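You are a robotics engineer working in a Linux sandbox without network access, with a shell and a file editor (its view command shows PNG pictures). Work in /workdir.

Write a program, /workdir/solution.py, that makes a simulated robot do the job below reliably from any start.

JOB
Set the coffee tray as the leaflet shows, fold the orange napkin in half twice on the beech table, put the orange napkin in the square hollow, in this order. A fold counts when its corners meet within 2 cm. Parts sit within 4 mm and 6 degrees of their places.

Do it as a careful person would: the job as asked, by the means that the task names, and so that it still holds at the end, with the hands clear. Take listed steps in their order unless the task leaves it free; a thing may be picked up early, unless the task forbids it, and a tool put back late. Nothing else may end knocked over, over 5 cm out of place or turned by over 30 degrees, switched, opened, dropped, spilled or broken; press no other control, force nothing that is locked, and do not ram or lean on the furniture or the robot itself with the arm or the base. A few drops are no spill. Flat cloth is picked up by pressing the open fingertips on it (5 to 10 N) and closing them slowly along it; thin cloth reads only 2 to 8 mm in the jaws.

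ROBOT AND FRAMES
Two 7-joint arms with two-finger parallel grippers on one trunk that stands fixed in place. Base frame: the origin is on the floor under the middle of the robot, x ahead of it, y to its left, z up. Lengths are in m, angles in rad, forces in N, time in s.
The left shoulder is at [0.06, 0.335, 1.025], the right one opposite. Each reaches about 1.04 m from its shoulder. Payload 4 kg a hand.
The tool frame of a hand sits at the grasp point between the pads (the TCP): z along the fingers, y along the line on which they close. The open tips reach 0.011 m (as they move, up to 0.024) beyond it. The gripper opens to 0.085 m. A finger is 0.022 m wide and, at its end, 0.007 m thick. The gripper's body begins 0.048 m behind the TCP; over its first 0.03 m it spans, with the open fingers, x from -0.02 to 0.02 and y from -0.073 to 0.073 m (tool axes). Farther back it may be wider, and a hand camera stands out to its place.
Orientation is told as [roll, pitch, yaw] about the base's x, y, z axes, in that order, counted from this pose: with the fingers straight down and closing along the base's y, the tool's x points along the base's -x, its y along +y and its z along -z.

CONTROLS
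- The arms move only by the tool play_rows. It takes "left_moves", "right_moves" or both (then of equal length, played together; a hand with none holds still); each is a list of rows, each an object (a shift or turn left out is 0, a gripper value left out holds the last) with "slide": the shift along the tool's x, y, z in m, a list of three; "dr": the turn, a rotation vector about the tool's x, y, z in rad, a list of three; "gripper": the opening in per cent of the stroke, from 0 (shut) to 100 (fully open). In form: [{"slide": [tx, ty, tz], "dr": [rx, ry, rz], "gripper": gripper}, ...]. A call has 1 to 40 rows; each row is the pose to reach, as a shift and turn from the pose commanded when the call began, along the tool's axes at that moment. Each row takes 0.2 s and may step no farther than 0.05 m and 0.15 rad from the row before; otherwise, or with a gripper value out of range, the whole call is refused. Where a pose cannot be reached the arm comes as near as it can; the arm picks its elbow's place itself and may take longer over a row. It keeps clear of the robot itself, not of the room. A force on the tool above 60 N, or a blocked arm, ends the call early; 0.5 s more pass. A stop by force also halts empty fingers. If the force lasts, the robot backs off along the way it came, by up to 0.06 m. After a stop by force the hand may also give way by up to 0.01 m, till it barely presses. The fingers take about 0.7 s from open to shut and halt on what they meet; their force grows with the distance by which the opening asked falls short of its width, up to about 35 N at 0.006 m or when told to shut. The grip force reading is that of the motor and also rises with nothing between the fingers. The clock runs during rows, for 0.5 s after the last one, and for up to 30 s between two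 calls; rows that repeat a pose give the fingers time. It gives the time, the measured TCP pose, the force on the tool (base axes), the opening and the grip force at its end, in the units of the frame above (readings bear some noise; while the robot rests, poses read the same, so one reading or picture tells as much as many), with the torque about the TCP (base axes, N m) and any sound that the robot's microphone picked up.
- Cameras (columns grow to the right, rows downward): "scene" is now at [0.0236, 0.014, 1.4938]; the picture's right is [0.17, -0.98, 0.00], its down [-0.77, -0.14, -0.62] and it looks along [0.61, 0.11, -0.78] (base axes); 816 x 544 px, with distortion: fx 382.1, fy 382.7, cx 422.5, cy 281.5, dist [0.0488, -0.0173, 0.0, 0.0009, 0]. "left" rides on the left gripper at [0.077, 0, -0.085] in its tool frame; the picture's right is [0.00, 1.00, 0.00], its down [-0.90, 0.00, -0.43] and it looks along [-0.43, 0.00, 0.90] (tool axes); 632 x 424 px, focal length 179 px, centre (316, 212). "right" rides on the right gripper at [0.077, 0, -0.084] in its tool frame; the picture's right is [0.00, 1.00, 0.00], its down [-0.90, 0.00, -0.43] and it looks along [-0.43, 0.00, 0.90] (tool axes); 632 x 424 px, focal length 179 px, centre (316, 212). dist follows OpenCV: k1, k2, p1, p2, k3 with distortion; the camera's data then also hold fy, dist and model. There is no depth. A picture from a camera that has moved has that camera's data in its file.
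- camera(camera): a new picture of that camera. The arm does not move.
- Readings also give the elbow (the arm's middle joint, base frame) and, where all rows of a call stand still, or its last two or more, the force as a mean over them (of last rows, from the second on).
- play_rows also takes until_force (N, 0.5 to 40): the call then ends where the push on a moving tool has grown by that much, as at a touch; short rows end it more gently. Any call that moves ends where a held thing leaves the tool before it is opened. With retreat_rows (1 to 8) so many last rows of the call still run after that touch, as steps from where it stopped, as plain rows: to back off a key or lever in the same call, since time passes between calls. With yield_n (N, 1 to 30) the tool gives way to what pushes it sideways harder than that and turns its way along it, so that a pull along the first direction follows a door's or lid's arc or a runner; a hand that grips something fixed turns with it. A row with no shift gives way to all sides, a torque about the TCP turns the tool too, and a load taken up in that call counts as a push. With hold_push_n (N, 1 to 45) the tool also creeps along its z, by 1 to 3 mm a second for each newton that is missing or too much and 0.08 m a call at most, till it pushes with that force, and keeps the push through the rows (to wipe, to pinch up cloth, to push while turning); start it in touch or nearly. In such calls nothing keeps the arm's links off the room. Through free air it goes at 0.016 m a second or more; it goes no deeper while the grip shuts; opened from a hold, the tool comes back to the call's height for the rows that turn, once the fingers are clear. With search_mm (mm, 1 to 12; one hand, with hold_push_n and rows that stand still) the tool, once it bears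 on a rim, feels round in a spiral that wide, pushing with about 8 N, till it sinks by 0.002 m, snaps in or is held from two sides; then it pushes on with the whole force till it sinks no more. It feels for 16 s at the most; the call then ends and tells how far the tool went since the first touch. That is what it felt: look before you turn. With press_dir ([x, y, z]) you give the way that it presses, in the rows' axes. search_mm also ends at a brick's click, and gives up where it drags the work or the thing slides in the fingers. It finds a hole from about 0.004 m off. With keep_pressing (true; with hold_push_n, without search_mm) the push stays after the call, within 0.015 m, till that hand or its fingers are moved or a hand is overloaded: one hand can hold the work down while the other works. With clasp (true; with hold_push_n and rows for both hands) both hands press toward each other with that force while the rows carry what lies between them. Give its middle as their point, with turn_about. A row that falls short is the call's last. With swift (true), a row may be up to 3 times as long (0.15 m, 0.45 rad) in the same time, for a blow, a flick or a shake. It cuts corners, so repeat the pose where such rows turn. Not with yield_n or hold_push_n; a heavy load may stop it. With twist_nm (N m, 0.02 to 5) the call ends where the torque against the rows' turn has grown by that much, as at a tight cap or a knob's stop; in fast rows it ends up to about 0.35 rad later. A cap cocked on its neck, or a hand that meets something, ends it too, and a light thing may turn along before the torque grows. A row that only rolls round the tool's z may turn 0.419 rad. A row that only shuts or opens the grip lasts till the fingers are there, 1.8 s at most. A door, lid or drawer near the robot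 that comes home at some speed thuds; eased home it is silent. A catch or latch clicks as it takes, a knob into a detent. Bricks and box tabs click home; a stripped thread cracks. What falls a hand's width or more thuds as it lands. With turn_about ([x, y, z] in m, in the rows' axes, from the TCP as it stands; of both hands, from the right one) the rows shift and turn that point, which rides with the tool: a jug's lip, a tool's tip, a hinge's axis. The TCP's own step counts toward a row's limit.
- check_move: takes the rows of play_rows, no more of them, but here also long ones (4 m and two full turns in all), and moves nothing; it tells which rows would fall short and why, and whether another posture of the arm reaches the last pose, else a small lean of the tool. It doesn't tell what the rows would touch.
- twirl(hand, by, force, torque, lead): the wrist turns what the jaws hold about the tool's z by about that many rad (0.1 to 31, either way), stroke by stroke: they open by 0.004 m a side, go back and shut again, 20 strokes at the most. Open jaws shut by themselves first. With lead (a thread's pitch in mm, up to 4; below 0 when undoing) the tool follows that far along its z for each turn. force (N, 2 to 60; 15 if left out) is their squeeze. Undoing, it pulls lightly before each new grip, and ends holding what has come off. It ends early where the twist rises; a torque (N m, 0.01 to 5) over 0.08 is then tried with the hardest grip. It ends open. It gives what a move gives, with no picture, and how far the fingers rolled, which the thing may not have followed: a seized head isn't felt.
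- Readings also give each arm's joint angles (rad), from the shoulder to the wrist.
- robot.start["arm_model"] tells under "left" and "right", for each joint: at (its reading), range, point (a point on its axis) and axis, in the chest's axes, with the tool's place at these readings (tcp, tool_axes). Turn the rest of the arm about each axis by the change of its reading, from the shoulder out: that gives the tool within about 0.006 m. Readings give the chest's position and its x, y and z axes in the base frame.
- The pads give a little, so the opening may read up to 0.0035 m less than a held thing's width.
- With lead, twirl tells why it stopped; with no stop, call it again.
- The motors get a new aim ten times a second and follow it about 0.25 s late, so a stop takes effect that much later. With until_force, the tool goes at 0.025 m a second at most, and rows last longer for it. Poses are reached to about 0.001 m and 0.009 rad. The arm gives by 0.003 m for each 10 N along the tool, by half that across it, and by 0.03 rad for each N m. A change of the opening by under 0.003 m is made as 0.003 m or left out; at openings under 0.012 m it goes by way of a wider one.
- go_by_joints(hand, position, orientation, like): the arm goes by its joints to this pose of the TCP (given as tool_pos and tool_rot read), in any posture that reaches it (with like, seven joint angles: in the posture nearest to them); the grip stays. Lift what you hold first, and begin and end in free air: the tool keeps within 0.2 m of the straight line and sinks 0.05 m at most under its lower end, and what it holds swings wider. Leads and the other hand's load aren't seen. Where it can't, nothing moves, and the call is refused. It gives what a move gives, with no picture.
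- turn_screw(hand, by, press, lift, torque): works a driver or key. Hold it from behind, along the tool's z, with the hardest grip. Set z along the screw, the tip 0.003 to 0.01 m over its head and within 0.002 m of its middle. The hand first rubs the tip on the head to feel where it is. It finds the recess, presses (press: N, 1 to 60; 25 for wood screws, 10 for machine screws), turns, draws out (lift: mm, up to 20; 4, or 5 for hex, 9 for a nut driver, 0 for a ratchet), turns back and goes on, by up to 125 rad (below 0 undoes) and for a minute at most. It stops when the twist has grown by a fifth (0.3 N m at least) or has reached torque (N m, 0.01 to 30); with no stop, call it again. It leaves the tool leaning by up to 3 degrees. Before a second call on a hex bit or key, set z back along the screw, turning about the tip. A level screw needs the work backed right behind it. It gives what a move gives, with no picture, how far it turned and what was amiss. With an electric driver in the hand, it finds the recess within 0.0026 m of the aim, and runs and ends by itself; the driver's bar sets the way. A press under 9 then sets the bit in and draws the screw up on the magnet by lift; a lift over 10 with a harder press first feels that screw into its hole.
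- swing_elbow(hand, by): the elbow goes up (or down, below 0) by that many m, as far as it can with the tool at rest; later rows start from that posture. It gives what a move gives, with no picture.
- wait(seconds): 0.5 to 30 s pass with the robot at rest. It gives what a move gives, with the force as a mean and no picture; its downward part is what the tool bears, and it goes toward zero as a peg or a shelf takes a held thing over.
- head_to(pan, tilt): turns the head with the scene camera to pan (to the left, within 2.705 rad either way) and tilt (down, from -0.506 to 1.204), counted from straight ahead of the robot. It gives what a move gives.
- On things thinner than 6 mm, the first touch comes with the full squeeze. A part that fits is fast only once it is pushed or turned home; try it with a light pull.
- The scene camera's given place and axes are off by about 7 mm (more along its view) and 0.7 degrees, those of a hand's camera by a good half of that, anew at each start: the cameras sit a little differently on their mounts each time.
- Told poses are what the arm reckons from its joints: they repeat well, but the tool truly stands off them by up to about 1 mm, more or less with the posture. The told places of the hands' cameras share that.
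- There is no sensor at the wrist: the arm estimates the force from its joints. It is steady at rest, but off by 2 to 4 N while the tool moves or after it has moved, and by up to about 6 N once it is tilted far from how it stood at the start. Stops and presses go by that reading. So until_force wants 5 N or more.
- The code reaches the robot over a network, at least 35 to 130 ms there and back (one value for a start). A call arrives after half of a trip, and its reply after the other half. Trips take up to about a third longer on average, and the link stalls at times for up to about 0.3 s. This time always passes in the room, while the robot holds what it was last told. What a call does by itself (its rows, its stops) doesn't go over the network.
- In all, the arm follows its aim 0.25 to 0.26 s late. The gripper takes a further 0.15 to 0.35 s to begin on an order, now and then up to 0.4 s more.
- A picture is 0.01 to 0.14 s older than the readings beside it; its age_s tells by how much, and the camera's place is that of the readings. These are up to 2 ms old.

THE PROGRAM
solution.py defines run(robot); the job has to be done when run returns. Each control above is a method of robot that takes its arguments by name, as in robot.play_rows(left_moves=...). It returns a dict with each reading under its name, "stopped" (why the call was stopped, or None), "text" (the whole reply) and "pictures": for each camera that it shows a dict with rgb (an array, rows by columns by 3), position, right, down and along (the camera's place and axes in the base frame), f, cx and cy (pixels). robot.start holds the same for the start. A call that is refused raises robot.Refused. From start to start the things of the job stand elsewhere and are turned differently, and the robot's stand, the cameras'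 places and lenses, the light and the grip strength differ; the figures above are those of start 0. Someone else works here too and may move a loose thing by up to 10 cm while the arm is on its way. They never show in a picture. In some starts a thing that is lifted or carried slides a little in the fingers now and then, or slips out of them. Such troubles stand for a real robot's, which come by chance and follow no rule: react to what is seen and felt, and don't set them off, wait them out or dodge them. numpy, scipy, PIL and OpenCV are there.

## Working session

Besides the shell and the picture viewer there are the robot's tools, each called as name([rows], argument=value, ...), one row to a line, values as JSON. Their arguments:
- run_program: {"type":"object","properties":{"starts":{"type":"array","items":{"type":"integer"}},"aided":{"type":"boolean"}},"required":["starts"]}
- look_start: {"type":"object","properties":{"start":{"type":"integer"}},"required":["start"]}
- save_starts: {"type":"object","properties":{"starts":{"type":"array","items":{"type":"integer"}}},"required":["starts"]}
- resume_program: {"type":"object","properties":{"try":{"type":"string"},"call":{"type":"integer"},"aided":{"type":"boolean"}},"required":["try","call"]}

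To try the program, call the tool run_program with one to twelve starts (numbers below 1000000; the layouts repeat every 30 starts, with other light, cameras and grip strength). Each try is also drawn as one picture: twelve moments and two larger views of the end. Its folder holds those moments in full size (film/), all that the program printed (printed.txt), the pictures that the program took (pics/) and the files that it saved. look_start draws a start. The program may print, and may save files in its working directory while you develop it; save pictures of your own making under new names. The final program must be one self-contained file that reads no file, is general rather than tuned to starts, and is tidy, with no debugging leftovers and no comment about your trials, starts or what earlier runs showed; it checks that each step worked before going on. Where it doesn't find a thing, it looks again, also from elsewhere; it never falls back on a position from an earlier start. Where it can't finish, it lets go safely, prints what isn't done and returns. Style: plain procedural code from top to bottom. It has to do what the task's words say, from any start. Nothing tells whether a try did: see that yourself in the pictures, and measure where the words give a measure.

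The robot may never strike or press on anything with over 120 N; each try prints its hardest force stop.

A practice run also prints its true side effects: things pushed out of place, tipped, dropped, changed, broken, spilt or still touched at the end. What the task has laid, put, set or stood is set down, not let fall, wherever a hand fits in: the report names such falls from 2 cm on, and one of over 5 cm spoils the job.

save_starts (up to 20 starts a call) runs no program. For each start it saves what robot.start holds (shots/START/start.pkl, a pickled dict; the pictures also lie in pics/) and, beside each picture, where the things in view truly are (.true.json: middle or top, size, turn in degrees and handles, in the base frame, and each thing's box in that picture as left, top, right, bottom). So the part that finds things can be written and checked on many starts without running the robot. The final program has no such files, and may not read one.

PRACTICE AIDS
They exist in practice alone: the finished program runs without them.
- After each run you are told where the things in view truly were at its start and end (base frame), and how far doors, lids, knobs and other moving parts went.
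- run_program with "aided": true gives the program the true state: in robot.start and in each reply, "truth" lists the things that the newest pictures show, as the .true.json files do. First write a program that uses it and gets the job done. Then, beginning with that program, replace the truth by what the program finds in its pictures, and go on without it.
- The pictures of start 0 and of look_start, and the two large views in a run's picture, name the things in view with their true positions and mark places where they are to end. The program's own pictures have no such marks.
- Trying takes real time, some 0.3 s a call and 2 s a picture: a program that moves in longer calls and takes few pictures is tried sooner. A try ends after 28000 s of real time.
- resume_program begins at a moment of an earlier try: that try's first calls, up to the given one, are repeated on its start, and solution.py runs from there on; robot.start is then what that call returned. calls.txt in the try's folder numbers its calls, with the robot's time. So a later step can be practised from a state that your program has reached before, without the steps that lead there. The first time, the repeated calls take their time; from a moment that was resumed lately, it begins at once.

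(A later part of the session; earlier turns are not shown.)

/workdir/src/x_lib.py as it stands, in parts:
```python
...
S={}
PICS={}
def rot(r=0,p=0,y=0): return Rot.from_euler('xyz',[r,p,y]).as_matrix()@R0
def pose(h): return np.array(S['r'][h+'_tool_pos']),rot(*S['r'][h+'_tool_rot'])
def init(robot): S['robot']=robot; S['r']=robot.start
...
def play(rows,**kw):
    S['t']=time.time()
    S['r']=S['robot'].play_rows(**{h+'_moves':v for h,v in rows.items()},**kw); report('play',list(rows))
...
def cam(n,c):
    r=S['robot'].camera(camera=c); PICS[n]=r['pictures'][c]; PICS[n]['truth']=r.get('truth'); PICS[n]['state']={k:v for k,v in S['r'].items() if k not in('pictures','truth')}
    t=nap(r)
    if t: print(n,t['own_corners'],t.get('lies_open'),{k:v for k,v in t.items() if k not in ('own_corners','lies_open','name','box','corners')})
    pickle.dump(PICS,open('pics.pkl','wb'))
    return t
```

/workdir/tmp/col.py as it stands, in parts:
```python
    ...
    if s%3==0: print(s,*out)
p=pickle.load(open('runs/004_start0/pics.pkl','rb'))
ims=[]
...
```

View /workdir/tmp/a.jpg

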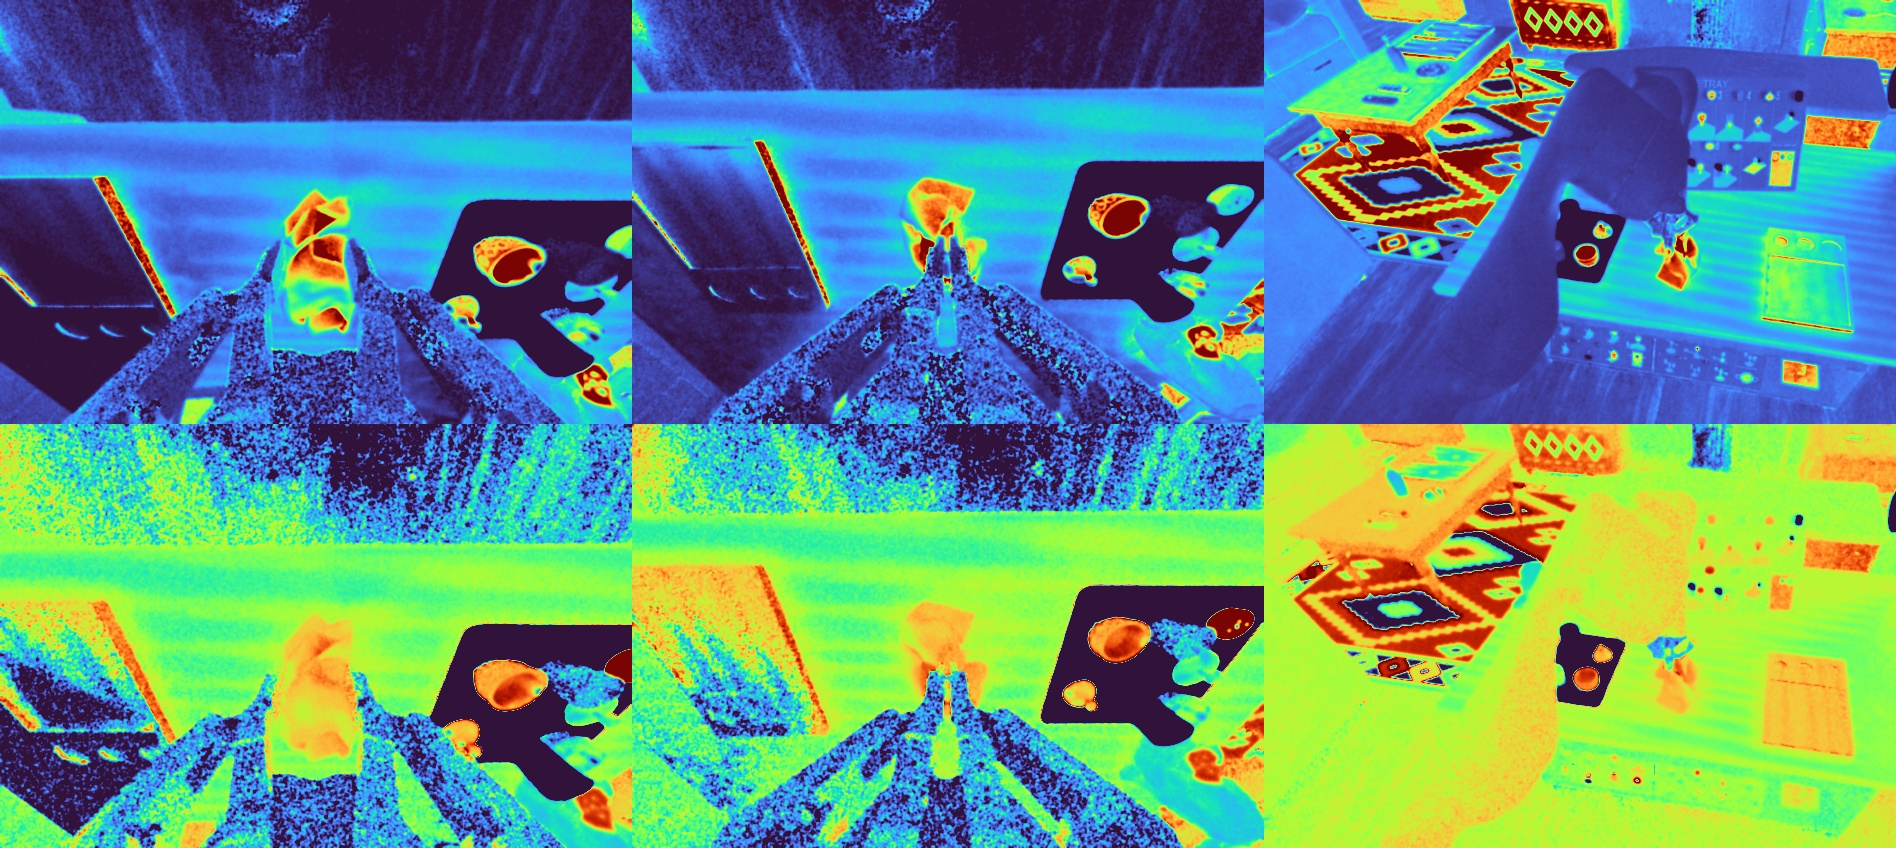

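```bash
cd /workdir; cat >> src/x_lib.py <<'E'
def tool(heading,tilt,roll=0):
    return Rot.from_euler('z',heading).as_matrix()@Rot.from_euler('y',-tilt).as_matrix()@np.diag([1.,-1,-1])@Rot.from_euler('z',roll).as_matrix()
def project(pic,P):
    d=np.asarray(P,float)-pic['position']; z=np.maximum(d@pic['along'],1e-3); x=d@pic['right']/z; y=d@pic['down']/z
    k1,k2,p1,p2,k3=pic.get('dist',np.zeros(5)); r2=np.minimum(x*x+y*y,3); k=1+r2*(k1+r2*(k2+r2*k3))
    xd=x*k+2*p1*x*y+p2*(r2+2*x*x); yd=y*k+p1*(r2+2*y*y)+2*p2*x*y
    return np.stack([pic['f']*xd+pic['cx'],pic.get('fy',pic['f'])*yd+pic['cy']],-1)
def topview(pic,x0=0.42,x1=1.0,y0=-0.15,y1=0.45,z=0.742,res=0.001):
    X,Y=np.meshgrid(np.arange(x1,x0,-res),np.arange(y1,y0,-res),indexing='ij')
    P=np.stack([X,Y,X*0+z],-1); uv=project(pic,P).astype(np.float32)
    return cv2.remap(pic['rgb'],uv[...,0],uv[...,1],cv2.INTER_CUBIC),P
def napmask(im):
    f=cv2.GaussianBlur(im.astype(np.float32),(0,0),1.5); R,G,B=f[...,0],f[...,1],f[...,2]
    m=((R-G)/np.maximum(R-B,10)>0.58)&(np.log((R+3)/(G+3))>0.38)&(R>120)
    m=cv2.morphologyEx(m.astype(np.uint8),cv2.MORPH_CLOSE,np.ones((9,9)))
    c=max(cv2.findContours(m,0,1)[0],key=cv2.contourArea)
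    return c[:,0]
def joints():
    r=S['r']; print('   J',r['left_joint angles'],r['left_elbow'],r['right_joint angles'],r['right_elbow'])
def path(step=0.04,opts={},**goals):
    cur={h:pose(h) for h in goals}; out={h:[] for h in goals}
    for k in range(len(next(iter(goals.values())))):
        n=1
        for h in goals:
            p,R,g=goals[h][k]; p0,Ra=cur[h]; n=max(n,int(np.linalg.norm(np.array(p)-p0)/step)+1,int(Rot.from_matrix(Ra.T@R).magnitude()/0.14)+1)
        for h in goals:
            p,R,g=goals[h][k]; p=np.array(p,float); p0,Ra=cur[h]; w=Rot.from_matrix(Ra.T@R).as_rotvec()
            out[h]+=[(p0+(p-p0)*(i+1)/n,Ra@Rot.from_rotvec(w*(i+1)/n).as_matrix(),g) for i in range(n)]; cur[h]=(p,R)
    N=len(out[h])
    for a in range(0,N,40):
        kw={}
        for h in goals:
            p0,Ra=pose(h)
            if a: p0,Ra,_=out[h][a-1]
            kw[h]=[dict(slide=(Ra.T@(p-p0)).tolist(),dr=Rot.from_matrix(Ra.T@R).as_rotvec().tolist(),**({} if g is None else dict(gripper=g))) for p,R,g in out[h][a:a+40]]
        play(kw,**opts)
        if S['r']['stopped']: break
def tipto(p,R,reach=0.023):
    return np.array(p,float)-R[:,2]*reach+np.array([0,0,0.011*abs(R[2,0])])
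def pinch(h,xy,R,op=40,force=7):
    p=tipto([xy[0],xy[1],0.74],R)
    path(**{h:[(p+[0,0,0.09],R,op),(p+[0,0,0.012],R,op)]})
    Ra=pose(h)[1]
    play({h:[dict(gripper=g) for g in [op]*5+list(np.linspace(op,0,5)[1:])]},hold_push_n=force,press_dir=(Ra.T@[0,0,-1.]).tolist())
def park():
    l,r=pose('left')[0],pose('right')[0]
    L,Rr=np.array([0.55,0.5,1.0]),np.array([0.55,-0.3,1.0])
    path(left=[((l+L)/2,rot(0,0,-1.6),50),(L,tool(-0.3,0.4),50)],right=[((r+Rr)/2,rot(0,0,-1.5),50),(Rr,tool(0.3,0.4),50)])
    joints()
E
cat > src/x2.py <<'E'
def run(robot):
    print(time.time())
    init(robot); park()
    cam('s0','scene')
    im,P=topview(PICS['s0'],z=0.755); c=napmask(im); pts=P[c[:,1],c[:,0],:2]
    D=np.linalg.norm(pts[:,None]-pts[None],axis=2); i,j=np.unravel_index(D.argmax(),D.shape)
    a,b=pts[i],pts[j]
    if a[0]<b[0]: a,b=b,a
    a=pts[np.linalg.norm(pts-a,axis=1)<0.04].mean(0); b=pts[np.linalg.norm(pts-b,axis=1)<0.04].mean(0)
    print(a,b)
    RL,RR=tool(-0.7,0.5),tool(0.8,0.5)
    pinch('left',a,RL); pinch('right',b,RR); joints()
    cam('s1','scene')
    RL2,RR2=tool(-0.9,0.9),tool(0.9,0.9)
    path(left=[([*a,0.9],RL,0),([0.7,0.23,1.08],RL2,0)],right=[([*b,0.9],RR,0),([0.7,0.03,1.08],RR2,0)]); joints()
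    cam('s2','scene')
    path(step=0.005,left=[([0.7,0.38,1.08],RL2,0)],right=[([0.7,-0.12,1.08],RR2,0)],opts=dict(until_force=5))
    cam('s3','scene');cam('l3','left')
    w=(pose('left')[0][1]-pose('right')[0][1])/2-0.006
    RL3,RR3=tool(-0.9,0.6),tool(0.9,0.6)
    path(step=0.03,left=[([0.84,0.13+w,1.06],RL2,0),([0.54,0.13+w,0.775],RL3,0)],right=[([0.84,0.13-w,1.06],RR2,0),([0.54,0.13-w,0.775],RR3,0)]); joints()
    cam('s4','scene')
    play(dict(left=[dict(gripper=40)],right=[dict(gripper=40)]))
    path(left=[([0.53,0.15+w,0.85],RL3,40),([0.55,0.5,1.0],tool(-0.3,0.4),50)],right=[([0.53,0.11-w,0.85],RR3,40),([0.55,-0.3,1.0],tool(0.3,0.4),50)])
    cam('s5','scene')
    print(time.time())
E
cat src/x_lib.py src/x2.py > solution.py
```

```text
(no output)
```

run_program(starts=[0,1,2], aided=true)

```text
start 0: the program ran to its end; ended at 43 s after 17 calls; force stops 0; side effects: none; picture: runs/005_start0/film.png
truly, at the start (base frame, m): copper cup holder middle [0.625, 0.381, 0.763], turned -91.0 degrees; porcelain cup middle [0.626, 0.466, 0.765], turned -91.0 degrees; copper dome middle [0.735, 0.38, 0.763], turned -91.0 degrees; teal tumbler middle [0.746, 0.463, 0.781], turned -91.0 degrees; brass sweet dish middle [0.762, 0.544, 0.761], turned -91.0 degrees; pink sweet middle [0.612, 0.547, 0.752], turned -91.0 degrees; brass dish lid middle [0.687, 0.545, 0.76], turned -91.0 degrees; orange napkin middle [0.672, 0.165, 0.762], its own corners [[0.668, 0.162, 0.74], [0.771, 0.199, 0.741], [0.711, 0.127, 0.783], [0.548, 0.16, 0.741]], 22% lying open; beech table top [0.88, 0.13, 0.74], turned -90.0 degrees; square hollow top [0.632, -0.17, 0.748], turned -90.0 degrees; blue cup tray middle [0.686, 0.46, 0.747], turned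 -91.0 degrees; walnut coffee tray middle [0.68, -0.17, 0.748], turned -90.0 degrees
truly, at the end (base frame, m): copper cup holder middle [0.625, 0.381, 0.763], turned -91.0 degrees; porcelain cup middle [0.626, 0.466, 0.765], turned -91.0 degrees; copper dome middle [0.735, 0.38, 0.763], turned -91.0 degrees; teal tumbler middle [0.746, 0.463, 0.781], turned -91.0 degrees; brass sweet dish middle [0.762, 0.544, 0.761], turned -91.0 degrees; pink sweet middle [0.612, 0.547, 0.752], turned -91.0 degrees; brass dish lid middle [0.687, 0.545, 0.76], turned -91.0 degrees; orange napkin middle [0.678, 0.167, 0.759], its own corners [[0.675, 0.181, 0.741], [0.783, 0.205, 0.741], [0.717, 0.128, 0.781], [0.545, 0.176, 0.741]], 23% lying open; beech table top [0.88, 0.13, 0.74], turned -90.0 degrees; square hollow top [0.614, -0.161, 0.748], turned -91.0 degrees; blue cup tray middle [0.686, 0.46, 0.747], turned -91.0 degrees; walnut coffee tray middle [0.662, -0.161, 0.748], turned -91.0 degrees
one []
[24.3] play 48.1s right p[0.5572, 0.1522, 0.7675] r[0.0, 0.515, -2.349] F[0.7, -1.1, 6.7] w0.0 g10.4 None []
   J [-0.023, 1.052, -0.257, 1.239, -0.162, 0.454, 0.773] [0.424, 0.344, 1.235] [0.819, 0.929, 0.098, 1.511, -0.429, 0.204, 0.412] [0.2951, -0.087, 1.2758]
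s1 [[0.676, 0.181, 0.741], [0.783, 0.204, 0.741], [0.72, 0.13, 0.78], [0.546, 0.176, 0.741]] 0.23 {'centre': [0.679, 0.167, 0.759], 'top_z': 0.791}
[27.2] play 9.9s left p[0.7013, 0.2295, 1.0759] r[0.0, 0.889, 2.244] F[-1.3, -0.2, -1.0] w0.0 g27.7 right p[0.7015, 0.0333, 1.0721] r[-0.003, 0.88, -2.236] F[-0.3, 0.8, -1.1] w0.0 g10.3 None []
   J [-0.611, 0.635, -0.754, 1.422, -0.44, 0.719, 1.243] [0.2579, 0.477, 1.3661] [0.201, 0.595, -0.237, 1.335, -0.614, 0.531, 0.988] [0.2911, -0.2888, 1.3739]
s2 [[0.675, 0.181, 0.741], [0.783, 0.205, 0.741], [0.717, 0.128, 0.781], [0.545, 0.176, 0.741]] 0.23 {'centre': [0.678, 0.167, 0.759], 'top_z': 0.791}
[34.1] play 12.6s left p[0.7002, 0.3804, 1.0792] r[-0.002, 0.901, 2.243] F[-0.5, -0.1, -1.4] w0.0 g28.0 right p[0.6996, -0.1206, 1.0783] r[-0.005, 0.906, -2.248] F[-0.1, 0.4, -0.7] w0.0 g10.4 None []
s3 [[0.675, 0.181, 0.741], [0.783, 0.205, 0.741], [0.717, 0.128, 0.781], [0.545, 0.176, 0.741]] 0.23 {'centre': [0.678, 0.167, 0.759], 'top_z': 0.791}
l3 [[0.675, 0.181, 0.741], [0.783, 0.205, 0.741], [0.717, 0.128, 0.781], [0.545, 0.176, 0.741]] 0.23 {'centre': [0.678, 0.167, 0.759], 'top_z': 0.791}
[38.7] play 8.5s left p[0.5393, 0.3742, 0.775] r[-0.002, 0.604, 2.238] F[-0.8, 0.4, -0.1] w0.0 g28.0 right p[0.5414, -0.1151, 0.7767] r[0.007, 0.602, -2.239] F[2.0, 0.5, 0.7] w0.0 g11.1 None []
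   J [-0.911, 0.93, -0.681, 1.965, -0.255, 0.258, 1.641] [0.2599, 0.599, 1.2789] [-0.298, 0.927, -0.744, 2.075, -0.717, -0.223, 1.567] [0.3769, -0.435, 1.2812]
s4 [[0.675, 0.181, 0.741], [0.783, 0.205, 0.741], [0.717, 0.128, 0.781], [0.545, 0.176, 0.741]] 0.23 {'centre': [0.678, 0.167, 0.759], 'top_z': 0.791}
[40.3] play 3.3s left p[0.539, 0.3738, 0.7758] r[-0.002, 0.603, 2.238] F[-2.1, -1.6, 1.0] w0.0339 g0.1 right p[0.5397, -0.1142, 0.7754] r[-0.002, 0.595, -2.242] F[0.1, 0.4, -1.4] w0.0339 g0.1 None []
[43.2] play 4.9s left p[0.5513, 0.5001, 0.9994] r[0.004, 0.399, 2.845] F[-1.1, -1.0, -1.4] w0.0429 g0.0 right p[0.55, -0.2998, 0.9996] r[-0.002, 0.408, -2.841] F[0.1, 2.2, -0.3] w0.0429 g0.1 None []
s5 [[0.675, 0.181, 0.741], [0.783, 0.205, 0.741], [0.717, 0.128, 0.781], [0.545, 0.176, 0.741]] 0.23 {'centre': [0.678, 0.167, 0.759], 'top_z': 0.791}
1798104769.1948376

start 1: the program ran to its end; ended at 45 s after 17 calls; force stops 0; side effects: none; picture: runs/005_start1/film.png
truly, at the start (base frame, m): copper cup holder middle [0.619, 0.381, 0.763], turned -87.0 degrees; porcelain cup middle [0.65, 0.452, 0.765], turned 81.0 degrees; copper dome middle [0.729, 0.387, 0.763], turned -87.0 degrees; teal tumbler middle [0.734, 0.47, 0.781], turned -87.0 degrees; brass sweet dish middle [0.745, 0.553, 0.761], turned -87.0 degrees; pink sweet middle [0.596, 0.545, 0.752], turned -87.0 degrees; brass dish lid middle [0.67, 0.549, 0.76], turned -87.0 degrees; orange napkin middle [0.709, 0.152, 0.763], its own corners [[0.713, 0.152, 0.74], [0.816, 0.185, 0.743], [0.745, 0.146, 0.79], [0.585, 0.168, 0.741]], 19% lying open; beech table top [0.88, 0.13, 0.74], turned -90.0 degrees; square hollow top [0.632, -0.17, 0.748], turned -90.0 degrees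; blue cup tray middle [0.675, 0.464, 0.747], turned -87.0 degrees
truly, at the end (base frame, m): porcelain cup middle [0.65, 0.452, 0.765], turned 81.0 degrees; teal tumbler middle [0.734, 0.47, 0.781], turned -87.0 degrees; brass sweet dish middle [0.745, 0.553, 0.761], turned -87.0 degrees; pink sweet middle [0.595, 0.545, 0.752], turned -87.0 degrees; brass dish lid middle [0.67, 0.549, 0.76], turned -87.0 degrees; orange napkin middle [0.656, 0.365, 0.77], its own corners [[0.736, 0.329, 0.759], [0.556, 0.427, 0.8], [0.704, 0.38, 0.755], [0.808, 0.306, 0.764]], 29% lying open; beech table top [0.88, 0.13, 0.74], turned -90.0 degrees; square hollow top [0.613, -0.162, 0.748], turned -90.0 degrees; blue cup tray middle [0.675, 0.464, 0.747], turned -87.0 degrees; walnut coffee tray middle [0.661, -0.162, 0.748], turned -90.0 degrees
 w0.0344 g0.1 None []
[24.2] play 26.2s right p[0.5875, 0.1637, 0.7664] r[-0.002, 0.499, -2.346] F[1.6, -0.4, 5.9] w0.0 g27.2 None []
   J [0.005, 1.094, -0.232, 1.115, -0.164, 0.534, 0.759] [0.433, 0.3341, 1.219] [0.848, 0.986, 0.208, 1.37, -0.579, 0.339, 0.525] [0.2969, -0.0699, 1.2561]
s1 [[0.717, 0.158, 0.74], [0.828, 0.196, 0.748], [0.764, 0.16, 0.773], [0.596, 0.164, 0.741]] 0.2 {'centre': [0.72, 0.156, 0.755], 'top_z': 0.8}
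[27.3] play 21.4s left p[0.6991, 0.2298, 1.0756] r[0.005, 0.893, 2.25] F[0.8, 0.4, -1.5] w0.0017 g15.1 right p[0.6997, 0.0307, 1.0786] r[0.01, 0.897, -2.232] F[1.8, 0.2, 1.9] w0.0 g27.3 None []
   J [-0.618, 0.634, -0.756, 1.433, -0.456, 0.716, 1.257] [0.2558, 0.478, 1.3659] [0.272, 0.564, -0.108, 1.365, -0.77, 0.543, 1.098] [0.2779, -0.275, 1.3808]
s2 [[0.761, 0.17, 0.846], [0.72, 0.25, 0.985], [0.628, 0.271, 0.849], [0.714, 0.188, 0.744]] 0.13 {'centre': [0.707, 0.223, 0.915], 'top_z': 1.057}
[34.4] play 35.3s left p[0.7009, 0.3806, 1.0791] r[-0.002, 0.902, 2.239] F[0.1, -1.8, 0.2] w0.0017 g15.2 right p[0.6992, -0.1198, 1.0789] r[0.0, 0.902, -2.243] F[2.3, 0.5, 1.2] w0.0 g27.2 None []
s3 [[0.701, 0.339, 0.841], [0.734, 0.405, 0.993], [0.637, 0.425, 0.851], [0.716, 0.332, 0.75]] 0.13 {'centre': [0.707, 0.375, 0.918], 'top_z': 1.061}
l3 [[0.701, 0.338, 0.842], [0.733, 0.405, 0.993], [0.637, 0.422, 0.85], [0.716, 0.332, 0.75]] 0.13 {'centre': [0.707, 0.374, 0.918], 'top_z': 1.061}
[39.2] play 41.6s left p[0.5431, 0.3737, 0.7798] r[-0.019, 0.612, 2.229] F[6.6, -2.4, 12.8] w0.0017 g15.2 right p[0.5403, -0.114, 0.776] r[-0.003, 0.607, -2.246] F[2.7, -0.8, 5.0] w0.0 g27.7 None []
   J [-0.916, 0.925, -0.689, 1.967, -0.265, 0.25, 1.651] [0.2579, 0.599, 1.281] [-0.374, 0.998, -0.873, 2.073, -0.949, -0.309, 1.847] [0.3841, -0.465, 1.257]
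s4 [[0.751, 0.334, 0.762], [0.557, 0.413, 0.788], [0.725, 0.393, 0.777], [0.819, 0.318, 0.763]] 0.28 {'centre': [0.668, 0.366, 0.772], 'top_z': 0.803}
[41.6] play 19.9s left p[0.5418, 0.3742, 0.7801] r[-0.021, 0.612, 2.229] F[0.2, -1.8, 1.0] w0.0344 g0.0 right p[0.539, -0.1137, 0.7752] r[-0.012, 0.601, -2.25] F[1.9, -0.7, 2.1] w0.034 g0.0 None []
[44.8] play 16.5s left p[0.5526, 0.5005, 0.9933] r[0.007, 0.384, 2.843] F[1.2, -1.1, 0.0] w0.0424 g0.1 right p[0.5502, -0.2982, 1.0009] r[0.009, 0.402, -2.838] F[-1.0, 0.1, 1.6] w0.0428 g0.1 None []
s5 [[0.736, 0.329, 0.759], [0.556, 0.427, 0.8], [0.704, 0.38, 0.755], [0.808, 0.306, 0.764]] 0.29 {'centre': [0.656, 0.365, 0.77], 'top_z': 0.802}
1798104893.834964

start 2: the program ran to its end; ended at 43 s after 17 calls; force stops 0; side effects: none; picture: runs/005_start2/film.png
truly, at the start (base frame, m): copper cup holder middle [0.606, 0.363, 0.763], turned -94.0 degrees; porcelain cup middle [0.612, 0.448, 0.765], turned -94.0 degrees; copper dome middle [0.716, 0.355, 0.763], turned -94.0 degrees; teal tumbler middle [0.732, 0.438, 0.781], turned -94.0 degrees; brass sweet dish middle [0.752, 0.518, 0.761], turned -94.0 degrees; pink sweet middle [0.603, 0.529, 0.752], turned -94.0 degrees; brass dish lid middle [0.678, 0.524, 0.76], turned -94.0 degrees; orange napkin middle [0.673, 0.07, 0.759], its own corners [[0.665, 0.058, 0.741], [0.778, 0.088, 0.742], [0.651, 0.011, 0.741], [0.572, 0.044, 0.741]], 20% lying open; beech table top [0.88, 0.13, 0.74], turned -90.0 degrees; square hollow top [0.632, -0.17, 0.748], turned -90.0 degrees; blue cup tray middle [0.672, 0.439, 0.747], turned -94.0 degrees; walnut coffee tray middle [0.68, -0.17, 0.748], turned -90.0 degrees
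truly, at the end (base frame, m): copper cup holder middle [0.586, 0.361, 0.769], turned -99.0 degrees; porcelain cup middle [0.612, 0.448, 0.765], turned -94.0 degrees; copper dome middle [0.716, 0.355, 0.763], turned -94.0 degrees; teal tumbler middle [0.732, 0.438, 0.781], turned -94.0 degrees; brass sweet dish middle [0.752, 0.518, 0.761], turned -94.0 degrees; pink sweet middle [0.603, 0.529, 0.752], turned -94.0 degrees; brass dish lid middle [0.678, 0.524, 0.76], turned -94.0 degrees; orange napkin middle [0.585, 0.388, 0.77], its own corners [[0.639, 0.339, 0.751], [0.514, 0.38, 0.741], [0.63, 0.384, 0.744], [0.685, 0.402, 0.745]], 21% lying open; beech table top [0.88, 0.13, 0.74], turned -90.0 degrees; square hollow top [0.614, -0.161, 0.748], turned -91.0 degrees; blue cup tray middle [0.672, 0.439, 0.747], turned -94.0 degrees; walnut coffee tray middle [0.662, -0.161, 0.748], turned -91.0 degrees
.4, -1.5] w0.0344 g0.2 None []
[23.9] play 57.5s right p[0.5525, 0.0469, 0.7662] r[0.002, 0.503, -2.344] F[2.8, 1.2, 6.0] w0.0 g8.1 None []
   J [0.04, 1.031, -0.33, 1.312, 0.077, 0.384, 0.482] [0.42, 0.321, 1.2421] [0.529, 0.841, -0.119, 1.765, -0.257, 0.047, 0.464] [0.333, -0.1761, 1.306]
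s1 [[0.682, 0.067, 0.741], [0.788, 0.108, 0.742], [0.653, 0.007, 0.741], [0.577, 0.045, 0.741]] 0.22 {'centre': [0.69, 0.078, 0.752], 'top_z': 0.785}
[26.7] play 27.1s left p[0.6988, 0.2298, 1.0769] r[-0.005, 0.899, 2.243] F[1.9, -0.3, 2.8] w0.0024 g25.2 right p[0.7015, 0.03, 1.0782] r[-0.007, 0.89, -2.246] F[0.7, -1.2, 0.7] w0.0 g7.8 None []
   J [-0.719, 0.709, -0.979, 1.438, -0.194, 0.663, 1.072] [0.2578, 0.514, 1.3481] [0.08, 0.611, -0.442, 1.339, -0.391, 0.48, 0.831] [0.2991, -0.3171, 1.3709]
s2 [[0.738, 0.18, 0.896], [0.756, 0.238, 1.002], [0.605, 0.232, 0.908], [0.699, 0.29, 0.815]] 0.14 {'centre': [0.698, 0.226, 0.971], 'top_z': 1.08}
[33.5] play 44.9s left p[0.7002, 0.3809, 1.0789] r[0.003, 0.906, 2.241] F[0.9, -0.1, 2.9] w0.0024 g25.2 right p[0.6997, -0.1196, 1.0791] r[0.003, 0.906, -2.237] F[1.8, -1.0, 2.4] w0.0 g7.6 None []
s3 [[0.742, 0.333, 0.898], [0.758, 0.388, 1.005], [0.607, 0.375, 0.911], [0.697, 0.438, 0.817]] 0.14 {'centre': [0.7, 0.375, 0.973], 'top_z': 1.083}
l3 [[0.742, 0.331, 0.899], [0.758, 0.388, 1.005], [0.607, 0.374, 0.911], [0.697, 0.435, 0.817]] 0.14 {'centre': [0.7, 0.375, 0.973], 'top_z': 1.083}
[37.9] play 46.9s left p[0.541, 0.3751, 0.7801] r[-0.014, 0.6, 2.237] F[5.6, 1.0, 13.9] w0.0024 g25.1 right p[0.5407, -0.1148, 0.7761] r[0.003, 0.602, -2.242] F[4.2, -0.4, 2.1] w0.0 g7.6 None []
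   J [-0.955, 0.949, -0.761, 1.967, 0.035, 0.246, 1.358] [0.25, 0.611, 1.273] [-0.237, 0.883, -0.642, 2.079, -0.377, -0.176, 1.189] [0.3722, -0.412, 1.2951]
s4 [[0.635, 0.337, 0.776], [0.567, 0.406, 0.819], [0.63, 0.384, 0.744], [0.686, 0.403, 0.744]] 0.18 {'centre': [0.586, 0.387, 0.777], 'top_z': 0.831}
[40.1] play 25.8s left p[0.5404, 0.3758, 0.7807] r[-0.016, 0.6, 2.237] F[2.5, 0.9, 4.1] w0.0344 g0.2 right p[0.5391, -0.1142, 0.7755] r[0.004, 0.599, -2.243] F[2.4, -0.9, 0.7] w0.034 g0.0 None []
[43.0] play 19.9s left p[0.5513, 0.4996, 0.9937] r[0.009, 0.387, 2.84] F[1.7, 0.3, 2.8] w0.0424 g0.0 right p[0.5515, -0.3005, 0.9989] r[-0.004, 0.398, -2.84] F[1.7, -0.5, -1.2] w0.0428 g0.1 None []
s5 [[0.639, 0.339, 0.751], [0.514, 0.38, 0.741], [0.63, 0.384, 0.744], [0.685, 0.402, 0.745]] 0.21 {'centre': [0.585, 0.388, 0.77], 'top_z': 0.826}
1798104920.424084
```

```bash
cd /workdir; for s in 0 1 2; do head -11 runs/005_start$s/printed.txt | grep -v "^s[01]" | cut -c1-200; done; cat > tmp/mm.py <<'E'
import pickle,cv2,numpy as np,sys,glob
# usage: mm.py run names... ; one row a start
rows=[]
sc=1.0
for d in sorted(glob.glob(f'/workdir/runs/{sys.argv[1]}*')):
    p=pickle.load(open(d+'/pics.pkl','rb')); ims=[]
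    for n in sys.argv[2:]:
        if n not in p: ims.append(np.zeros((400,400,3),np.uint8)); continue
        im=p[n]['rgb'][:,:,::-1]
        im=cv2.resize(im[12:412,116:516],(400,400)) if im.shape[0]==424 else cv2.resize(im[90:370,280:560],(400,400),interpolation=cv2.INTER_CUBIC)
        im=im.copy(); cv2.putText(im,d.split('start')[-1]+' '+n,(5,25),0,0.7,(0,255,0),2); ims.append(im)
    rows.append(np.hstack(ims))
cv2.imwrite('/workdir/tmp/a.jpg',np.vstack(rows))
E
python3 tmp/mm.py 005 s0 s1 s2
```

```text
1798104601.2918055
[5.8] play 8.2s left p[0.5497, 0.4997, 0.9998] r[0.004, 0.398, 2.843] F[-0.6, 0.5, 0.2] w0.0429 g0.0 right p[0.55, -0.3004, 1.0005] r[0.0, 0.403, -2.841] F[-2.0, 1.1, 0.7] w0.0429 g0.1 None []
   J [-0.628, 0.36, -0.168, 1.66, -0.291, 0.862, 0.939] [0.176, 0.421, 1.419] [0.295, 0.236, 0.389, 1.843, -0.351, 0.726, 0.588] [0.1579, -0.3061, 1.433]
[0.77898718 0.16382051] [0.5614958  0.15904202]
[9.3] play 8.0s left p[0.7717, 0.1716, 0.7769] r[-0.004, 0.499, 2.44] F[-0.3, 0.5, 0.2] w0.0339 g0.1 None []
[12.7] play 18.2s left p[0.7718, 0.1704, 0.7672] r[-0.004, 0.508, 2.438] F[-1.3, -1.2, 5.7] w0.0 g28.0 None []
[16.3] play 24.2s right p[0.5537, 0.152, 0.7781] r[-0.003, 0.497, -2.342] F[-0.2, 1.3, -0.1] w0.0339 g0.1 None []
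[24.3] play 48.1s right p[0.5572, 0.1522, 0.7675] r[0.0, 0.515, -2.349] F[0.7, -1.1, 6.7] w0.0 g10.4 None []
   J [-0.023, 1.052, -0.257, 1.239, -0.162, 0.454, 0.773] [0.424, 0.344, 1.235] [0.819, 0.929, 0.098, 1.511, -0.429, 0.204, 0.412] [0.2951, -0.087, 1.2758]
1798104602.4964046
[5.8] play 8.4s left p[0.5502, 0.5001, 1.0003] r[0.0, 0.399, 2.843] F[0.5, -0.8, 1.5] w0.0424 g0.1 right p[0.5496, -0.3004, 0.9994] r[-0.004, 0.4, -2.844] F[-0.4, 0.8, -0.4] w0.0424 g0.1 None []
   J [-0.616, 0.356, -0.155, 1.662, -0.295, 0.86, 0.939] [0.176, 0.419, 1.42] [0.456, 0.255, 0.599, 1.847, -0.442, 0.756, 0.675] [0.161, -0.288, 1.431]
[0.80255556 0.1582963 ] [0.59333684 0.17193684]
[9.1] play 7.9s left p[0.7943, 0.1651, 0.778] r[-0.002, 0.506, 2.44] F[-0.3, -1.4, 0.9] w0.0344 g0.1 None []
[17.1] play 56.6s left p[0.7951, 0.164, 0.7685] r[-0.002, 0.504, 2.437] F[-1.8, -1.0, 7.1] w0.0017 g15.3 None []
[20.9] play 29.4s right p[0.5867, 0.1643, 0.777] r[-0.001, 0.497, -2.346] F[0.9, 0.2, 1.5] w0.0344 g0.1 None []
[24.2] play 26.2s right p[0.5875, 0.1637, 0.7664] r[-0.002, 0.499, -2.346] F[1.6, -0.4, 5.9] w0.0 g27.2 None []
   J [0.005, 1.094, -0.232, 1.115, -0.164, 0.534, 0.759] [0.433, 0.3341, 1.219] [0.848, 0.986, 0.208, 1.37, -0.579, 0.339, 0.525] [0.2969, -0.0699, 1.2561]
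1798104603.6663985
[5.8] play 9.2s left p[0.5498, 0.4998, 0.9997] r[0.0, 0.4, 2.836] F[1.7, 0.6, 0.9] w0.0424 g0.0 right p[0.5501, -0.3002, 1.0007] r[0.002, 0.402, -2.836] F[0.9, 0.7, 2.7] w0.0432 g0.0 None []
   J [-0.815, 0.387, -0.435, 1.655, -0.141, 0.838, 0.817] [0.1631, 0.4482, 1.4149] [0.101, 0.232, 0.148, 1.833, -0.253, 0.714, 0.503] [0.158, -0.3261, 1.4341]
[0.7503253  0.10425301] [0.55895062 0.05450617]
[9.3] play 9.0s left p[0.744, 0.1118, 0.7783] r[-0.002, 0.499, 2.444] F[1.5, 1.2, -0.1] w0.0344 g0.0 None []
[12.9] play 26.3s left p[0.7445, 0.1115, 0.7676] r[0.002, 0.501, 2.443] F[1.4, 0.8, 8.0] w0.0024 g25.0 None []
[16.0] play 24.7s right p[0.552, 0.0466, 0.777] r[0.002, 0.497, -2.344] F[-0.5, 0.4, -1.5] w0.0344 g0.2 None []
[23.9] play 57.5s right p[0.5525, 0.0469, 0.7662] r[0.002, 0.503, -2.344] F[2.8, 1.2, 6.0] w0.0 g8.1 None []
   J [0.04, 1.031, -0.33, 1.312, 0.077, 0.384, 0.482] [0.42, 0.321, 1.2421] [0.529, 0.841, -0.119, 1.765, -0.257, 0.047, 0.464] [0.333, -0.1761, 1.306]
```

View /workdir/tmp/a.jpg

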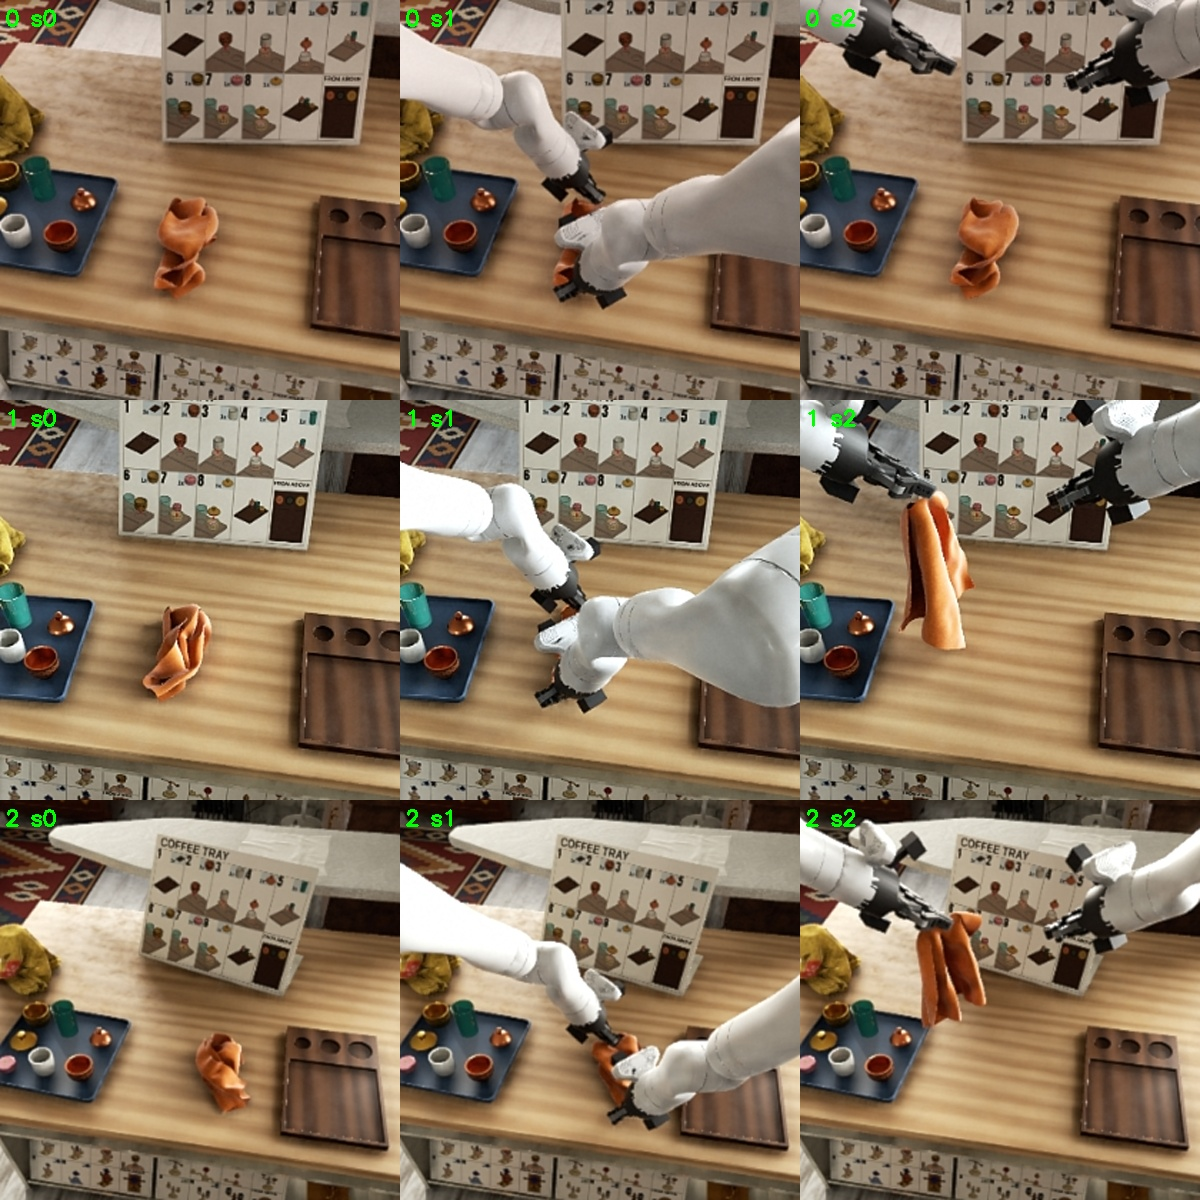

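```bash
cd /workdir; cat >> src/x_lib.py <<'E'
import builtins
def print(*a):
    with open('log.txt','a') as f: builtins.print(*a,file=f)
SH={'left':np.array([0.06,0.335,1.025]),'right':np.array([0.06,-0.335,1.025])}
def truth():
    return np.array(cam('t%d'%len(PICS),'scene')['own_corners'])
def orient(h,xy,close_dir,mint=0.0):
    az=np.arctan2(*(np.array(xy)-SH[h][:2])[::-1])
    hd=np.arctan2(close_dir[1],close_dir[0])+np.pi/2
    hd=az+(hd-az+np.pi/2)%np.pi-np.pi/2
    for t in np.arange(mint,0.9,0.05):
        R=tool(hd,t); W=tipto([*xy,0.74],R)-0.3095*R[:,2]
        if np.linalg.norm(W+[0,0,0.08]-SH[h])<0.715: break
    print('orient',h,np.round(xy,3),round(hd,2),round(t,2))
    return R
def pinch(h,xy,R,op=50,force=7):
    p=tipto([xy[0],xy[1],0.74],R)
    path(**{h:[(p+[0,0,0.08],R,op),(p+[0,0,0.004],R,op)]})
    cam('pa%d'%S.setdefault('n',0),h)
    Ra=pose(h)[1]
    play({h:[dict(gripper=g) for g in [op]*3+list(np.linspace(op,0,6)[1:])]},hold_push_n=force,press_dir=(Ra.T@[0,0,-1.]).tolist())
    path(**{h:[(p+[0,0,0.03],R,0)]})
    cam('pb%d'%S['n'],h); S['n']+=1
    return S['r'][h+'_width']>0.0004
def tp(p,R): return np.array(p,float)-R[:,2]*0.02
E
cat > src/x3.py <<'E'
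def corner_pinch(h,k):
    for inset,across in ((0.022,True),(0.02,False),(0.035,True)):
        t=cam('t%d'%len(PICS),'scene'); c=np.array(t['own_corners'])[k,:2]
        d=np.array(t['centre'][:2])-c; d/=np.linalg.norm(d)
        xy=c+d*inset
        if pinch(h,xy,orient(h,xy,[-d[1],d[0]] if across else d),op=55): return True
    raise Exception('no pinch')
def run(robot):
    init(robot); park()
    t=cam('s0','scene'); c=np.array(t['centre'][:2])-[0.04,0]
    R=orient('left',c,[0,1]); assert pinch('left',c,R,op=35)
    RL,RR=tool(-0.7,0.9),tool(0.7,0.9)
    path(left=[(tp([*c,0.9],R),R,0),(tp([0.7,0.08,1.17],RL),RL,0)])
    robot.wait(seconds=1)
    C=truth(); k=C[:,2].argmin(); d=1.17-C[k,2]; print('hang',d)
    e=np.array([-0.8,0.6,0]); p0=np.array([0.7,0.08,0.74+d]); RL3,RR3=tool(-0.7,0.4),tool(0.7,0.4)
    path(step=0.03,left=[(tp(p0,RL),RL,0),(tp(p0+(e-[0,0,1])*(d-0.06),RL3),RL3,0),(tp(p0+e*(d+0.03)-[0,0,d-0.05],RL3),RL3,0)])
    corner_pinch('right',k)
    w=(d-0.025)/2
    pl,Rl=pose('left');pr,Rr=pose('right')
    path(left=[(pl+[0,0,0.15],Rl,0),(tp([0.76,0.13+w,1.07],RL),RL,0)],right=[(pr+[0,0,0.15],Rr,0),(tp([0.76,0.13-w,1.07],RR),RR,0)]);joints()
    robot.wait(seconds=1)
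    C=truth(); k2=C[:,2].argmin(); d=1.07-C[k2,2]; print('hang',d,k,k2); PICS['h1']=PICS[list(PICS)[-1]]
    L=lambda s,Ra,Rb:[(tp([0.76,0.13+s*w,0.74+d],Ra),Ra,0),(tp([0.76-d+0.05,0.13+s*w,0.79],Rb),Rb,0),(tp([0.76-d-0.03,0.13+s*w,0.765],Rb),Rb,0)]
    path(step=0.03,left=L(1,RL,RL3),right=L(-1,RR,RR3)); joints()
    play(dict(left=[dict(gripper=50)])); path(left=[(pose('left')[0]+[0,0.05,0.12],RL3,50)])
    cam('h2','scene')
    corner_pinch('left',k2)
    w=0.133
    pl,Rl=pose('left');pr,Rr=pose('right')
    path(left=[(pl+[0,0,0.15],Rl,0),(tp([0.85,0.13+w,1.07],RL),RL,0)],right=[(pr+[0,0,0.15],Rr,0),(tp([0.85,0.13-w,1.07],RR),RR,0)]);joints()
    robot.wait(seconds=1);cam('h3','scene'); d=0.29
    L=lambda s,Ra,Rb:[(tp([0.85,0.13+s*w,0.74+d],Ra),Ra,0),(tp([0.85-d+0.05,0.13+s*w,0.79],Rb),Rb,0),(tp([0.85-d-0.04,0.13+s*w,0.755],Rb),Rb,0)]
    path(step=0.03,left=L(1,RL,RL3),right=L(-1,RR,RR3)); joints()
    cam('h4','scene')
    play(dict(left=[dict(gripper=50)],right=[dict(gripper=50)]))
    path(left=[(pose('left')[0]+[0,0,0.08],RL3,50),([0.55,0.5,1.0],tool(-0.3,0.4),50)],right=[(pose('right')[0]+[0,0,0.08],RR3,50),([0.55,-0.3,1.0],tool(0.3,0.4),50)])
    cam('h5','scene')
E
cat src/x_lib.py src/x3.py > solution.py
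```

```text
(no output)
```

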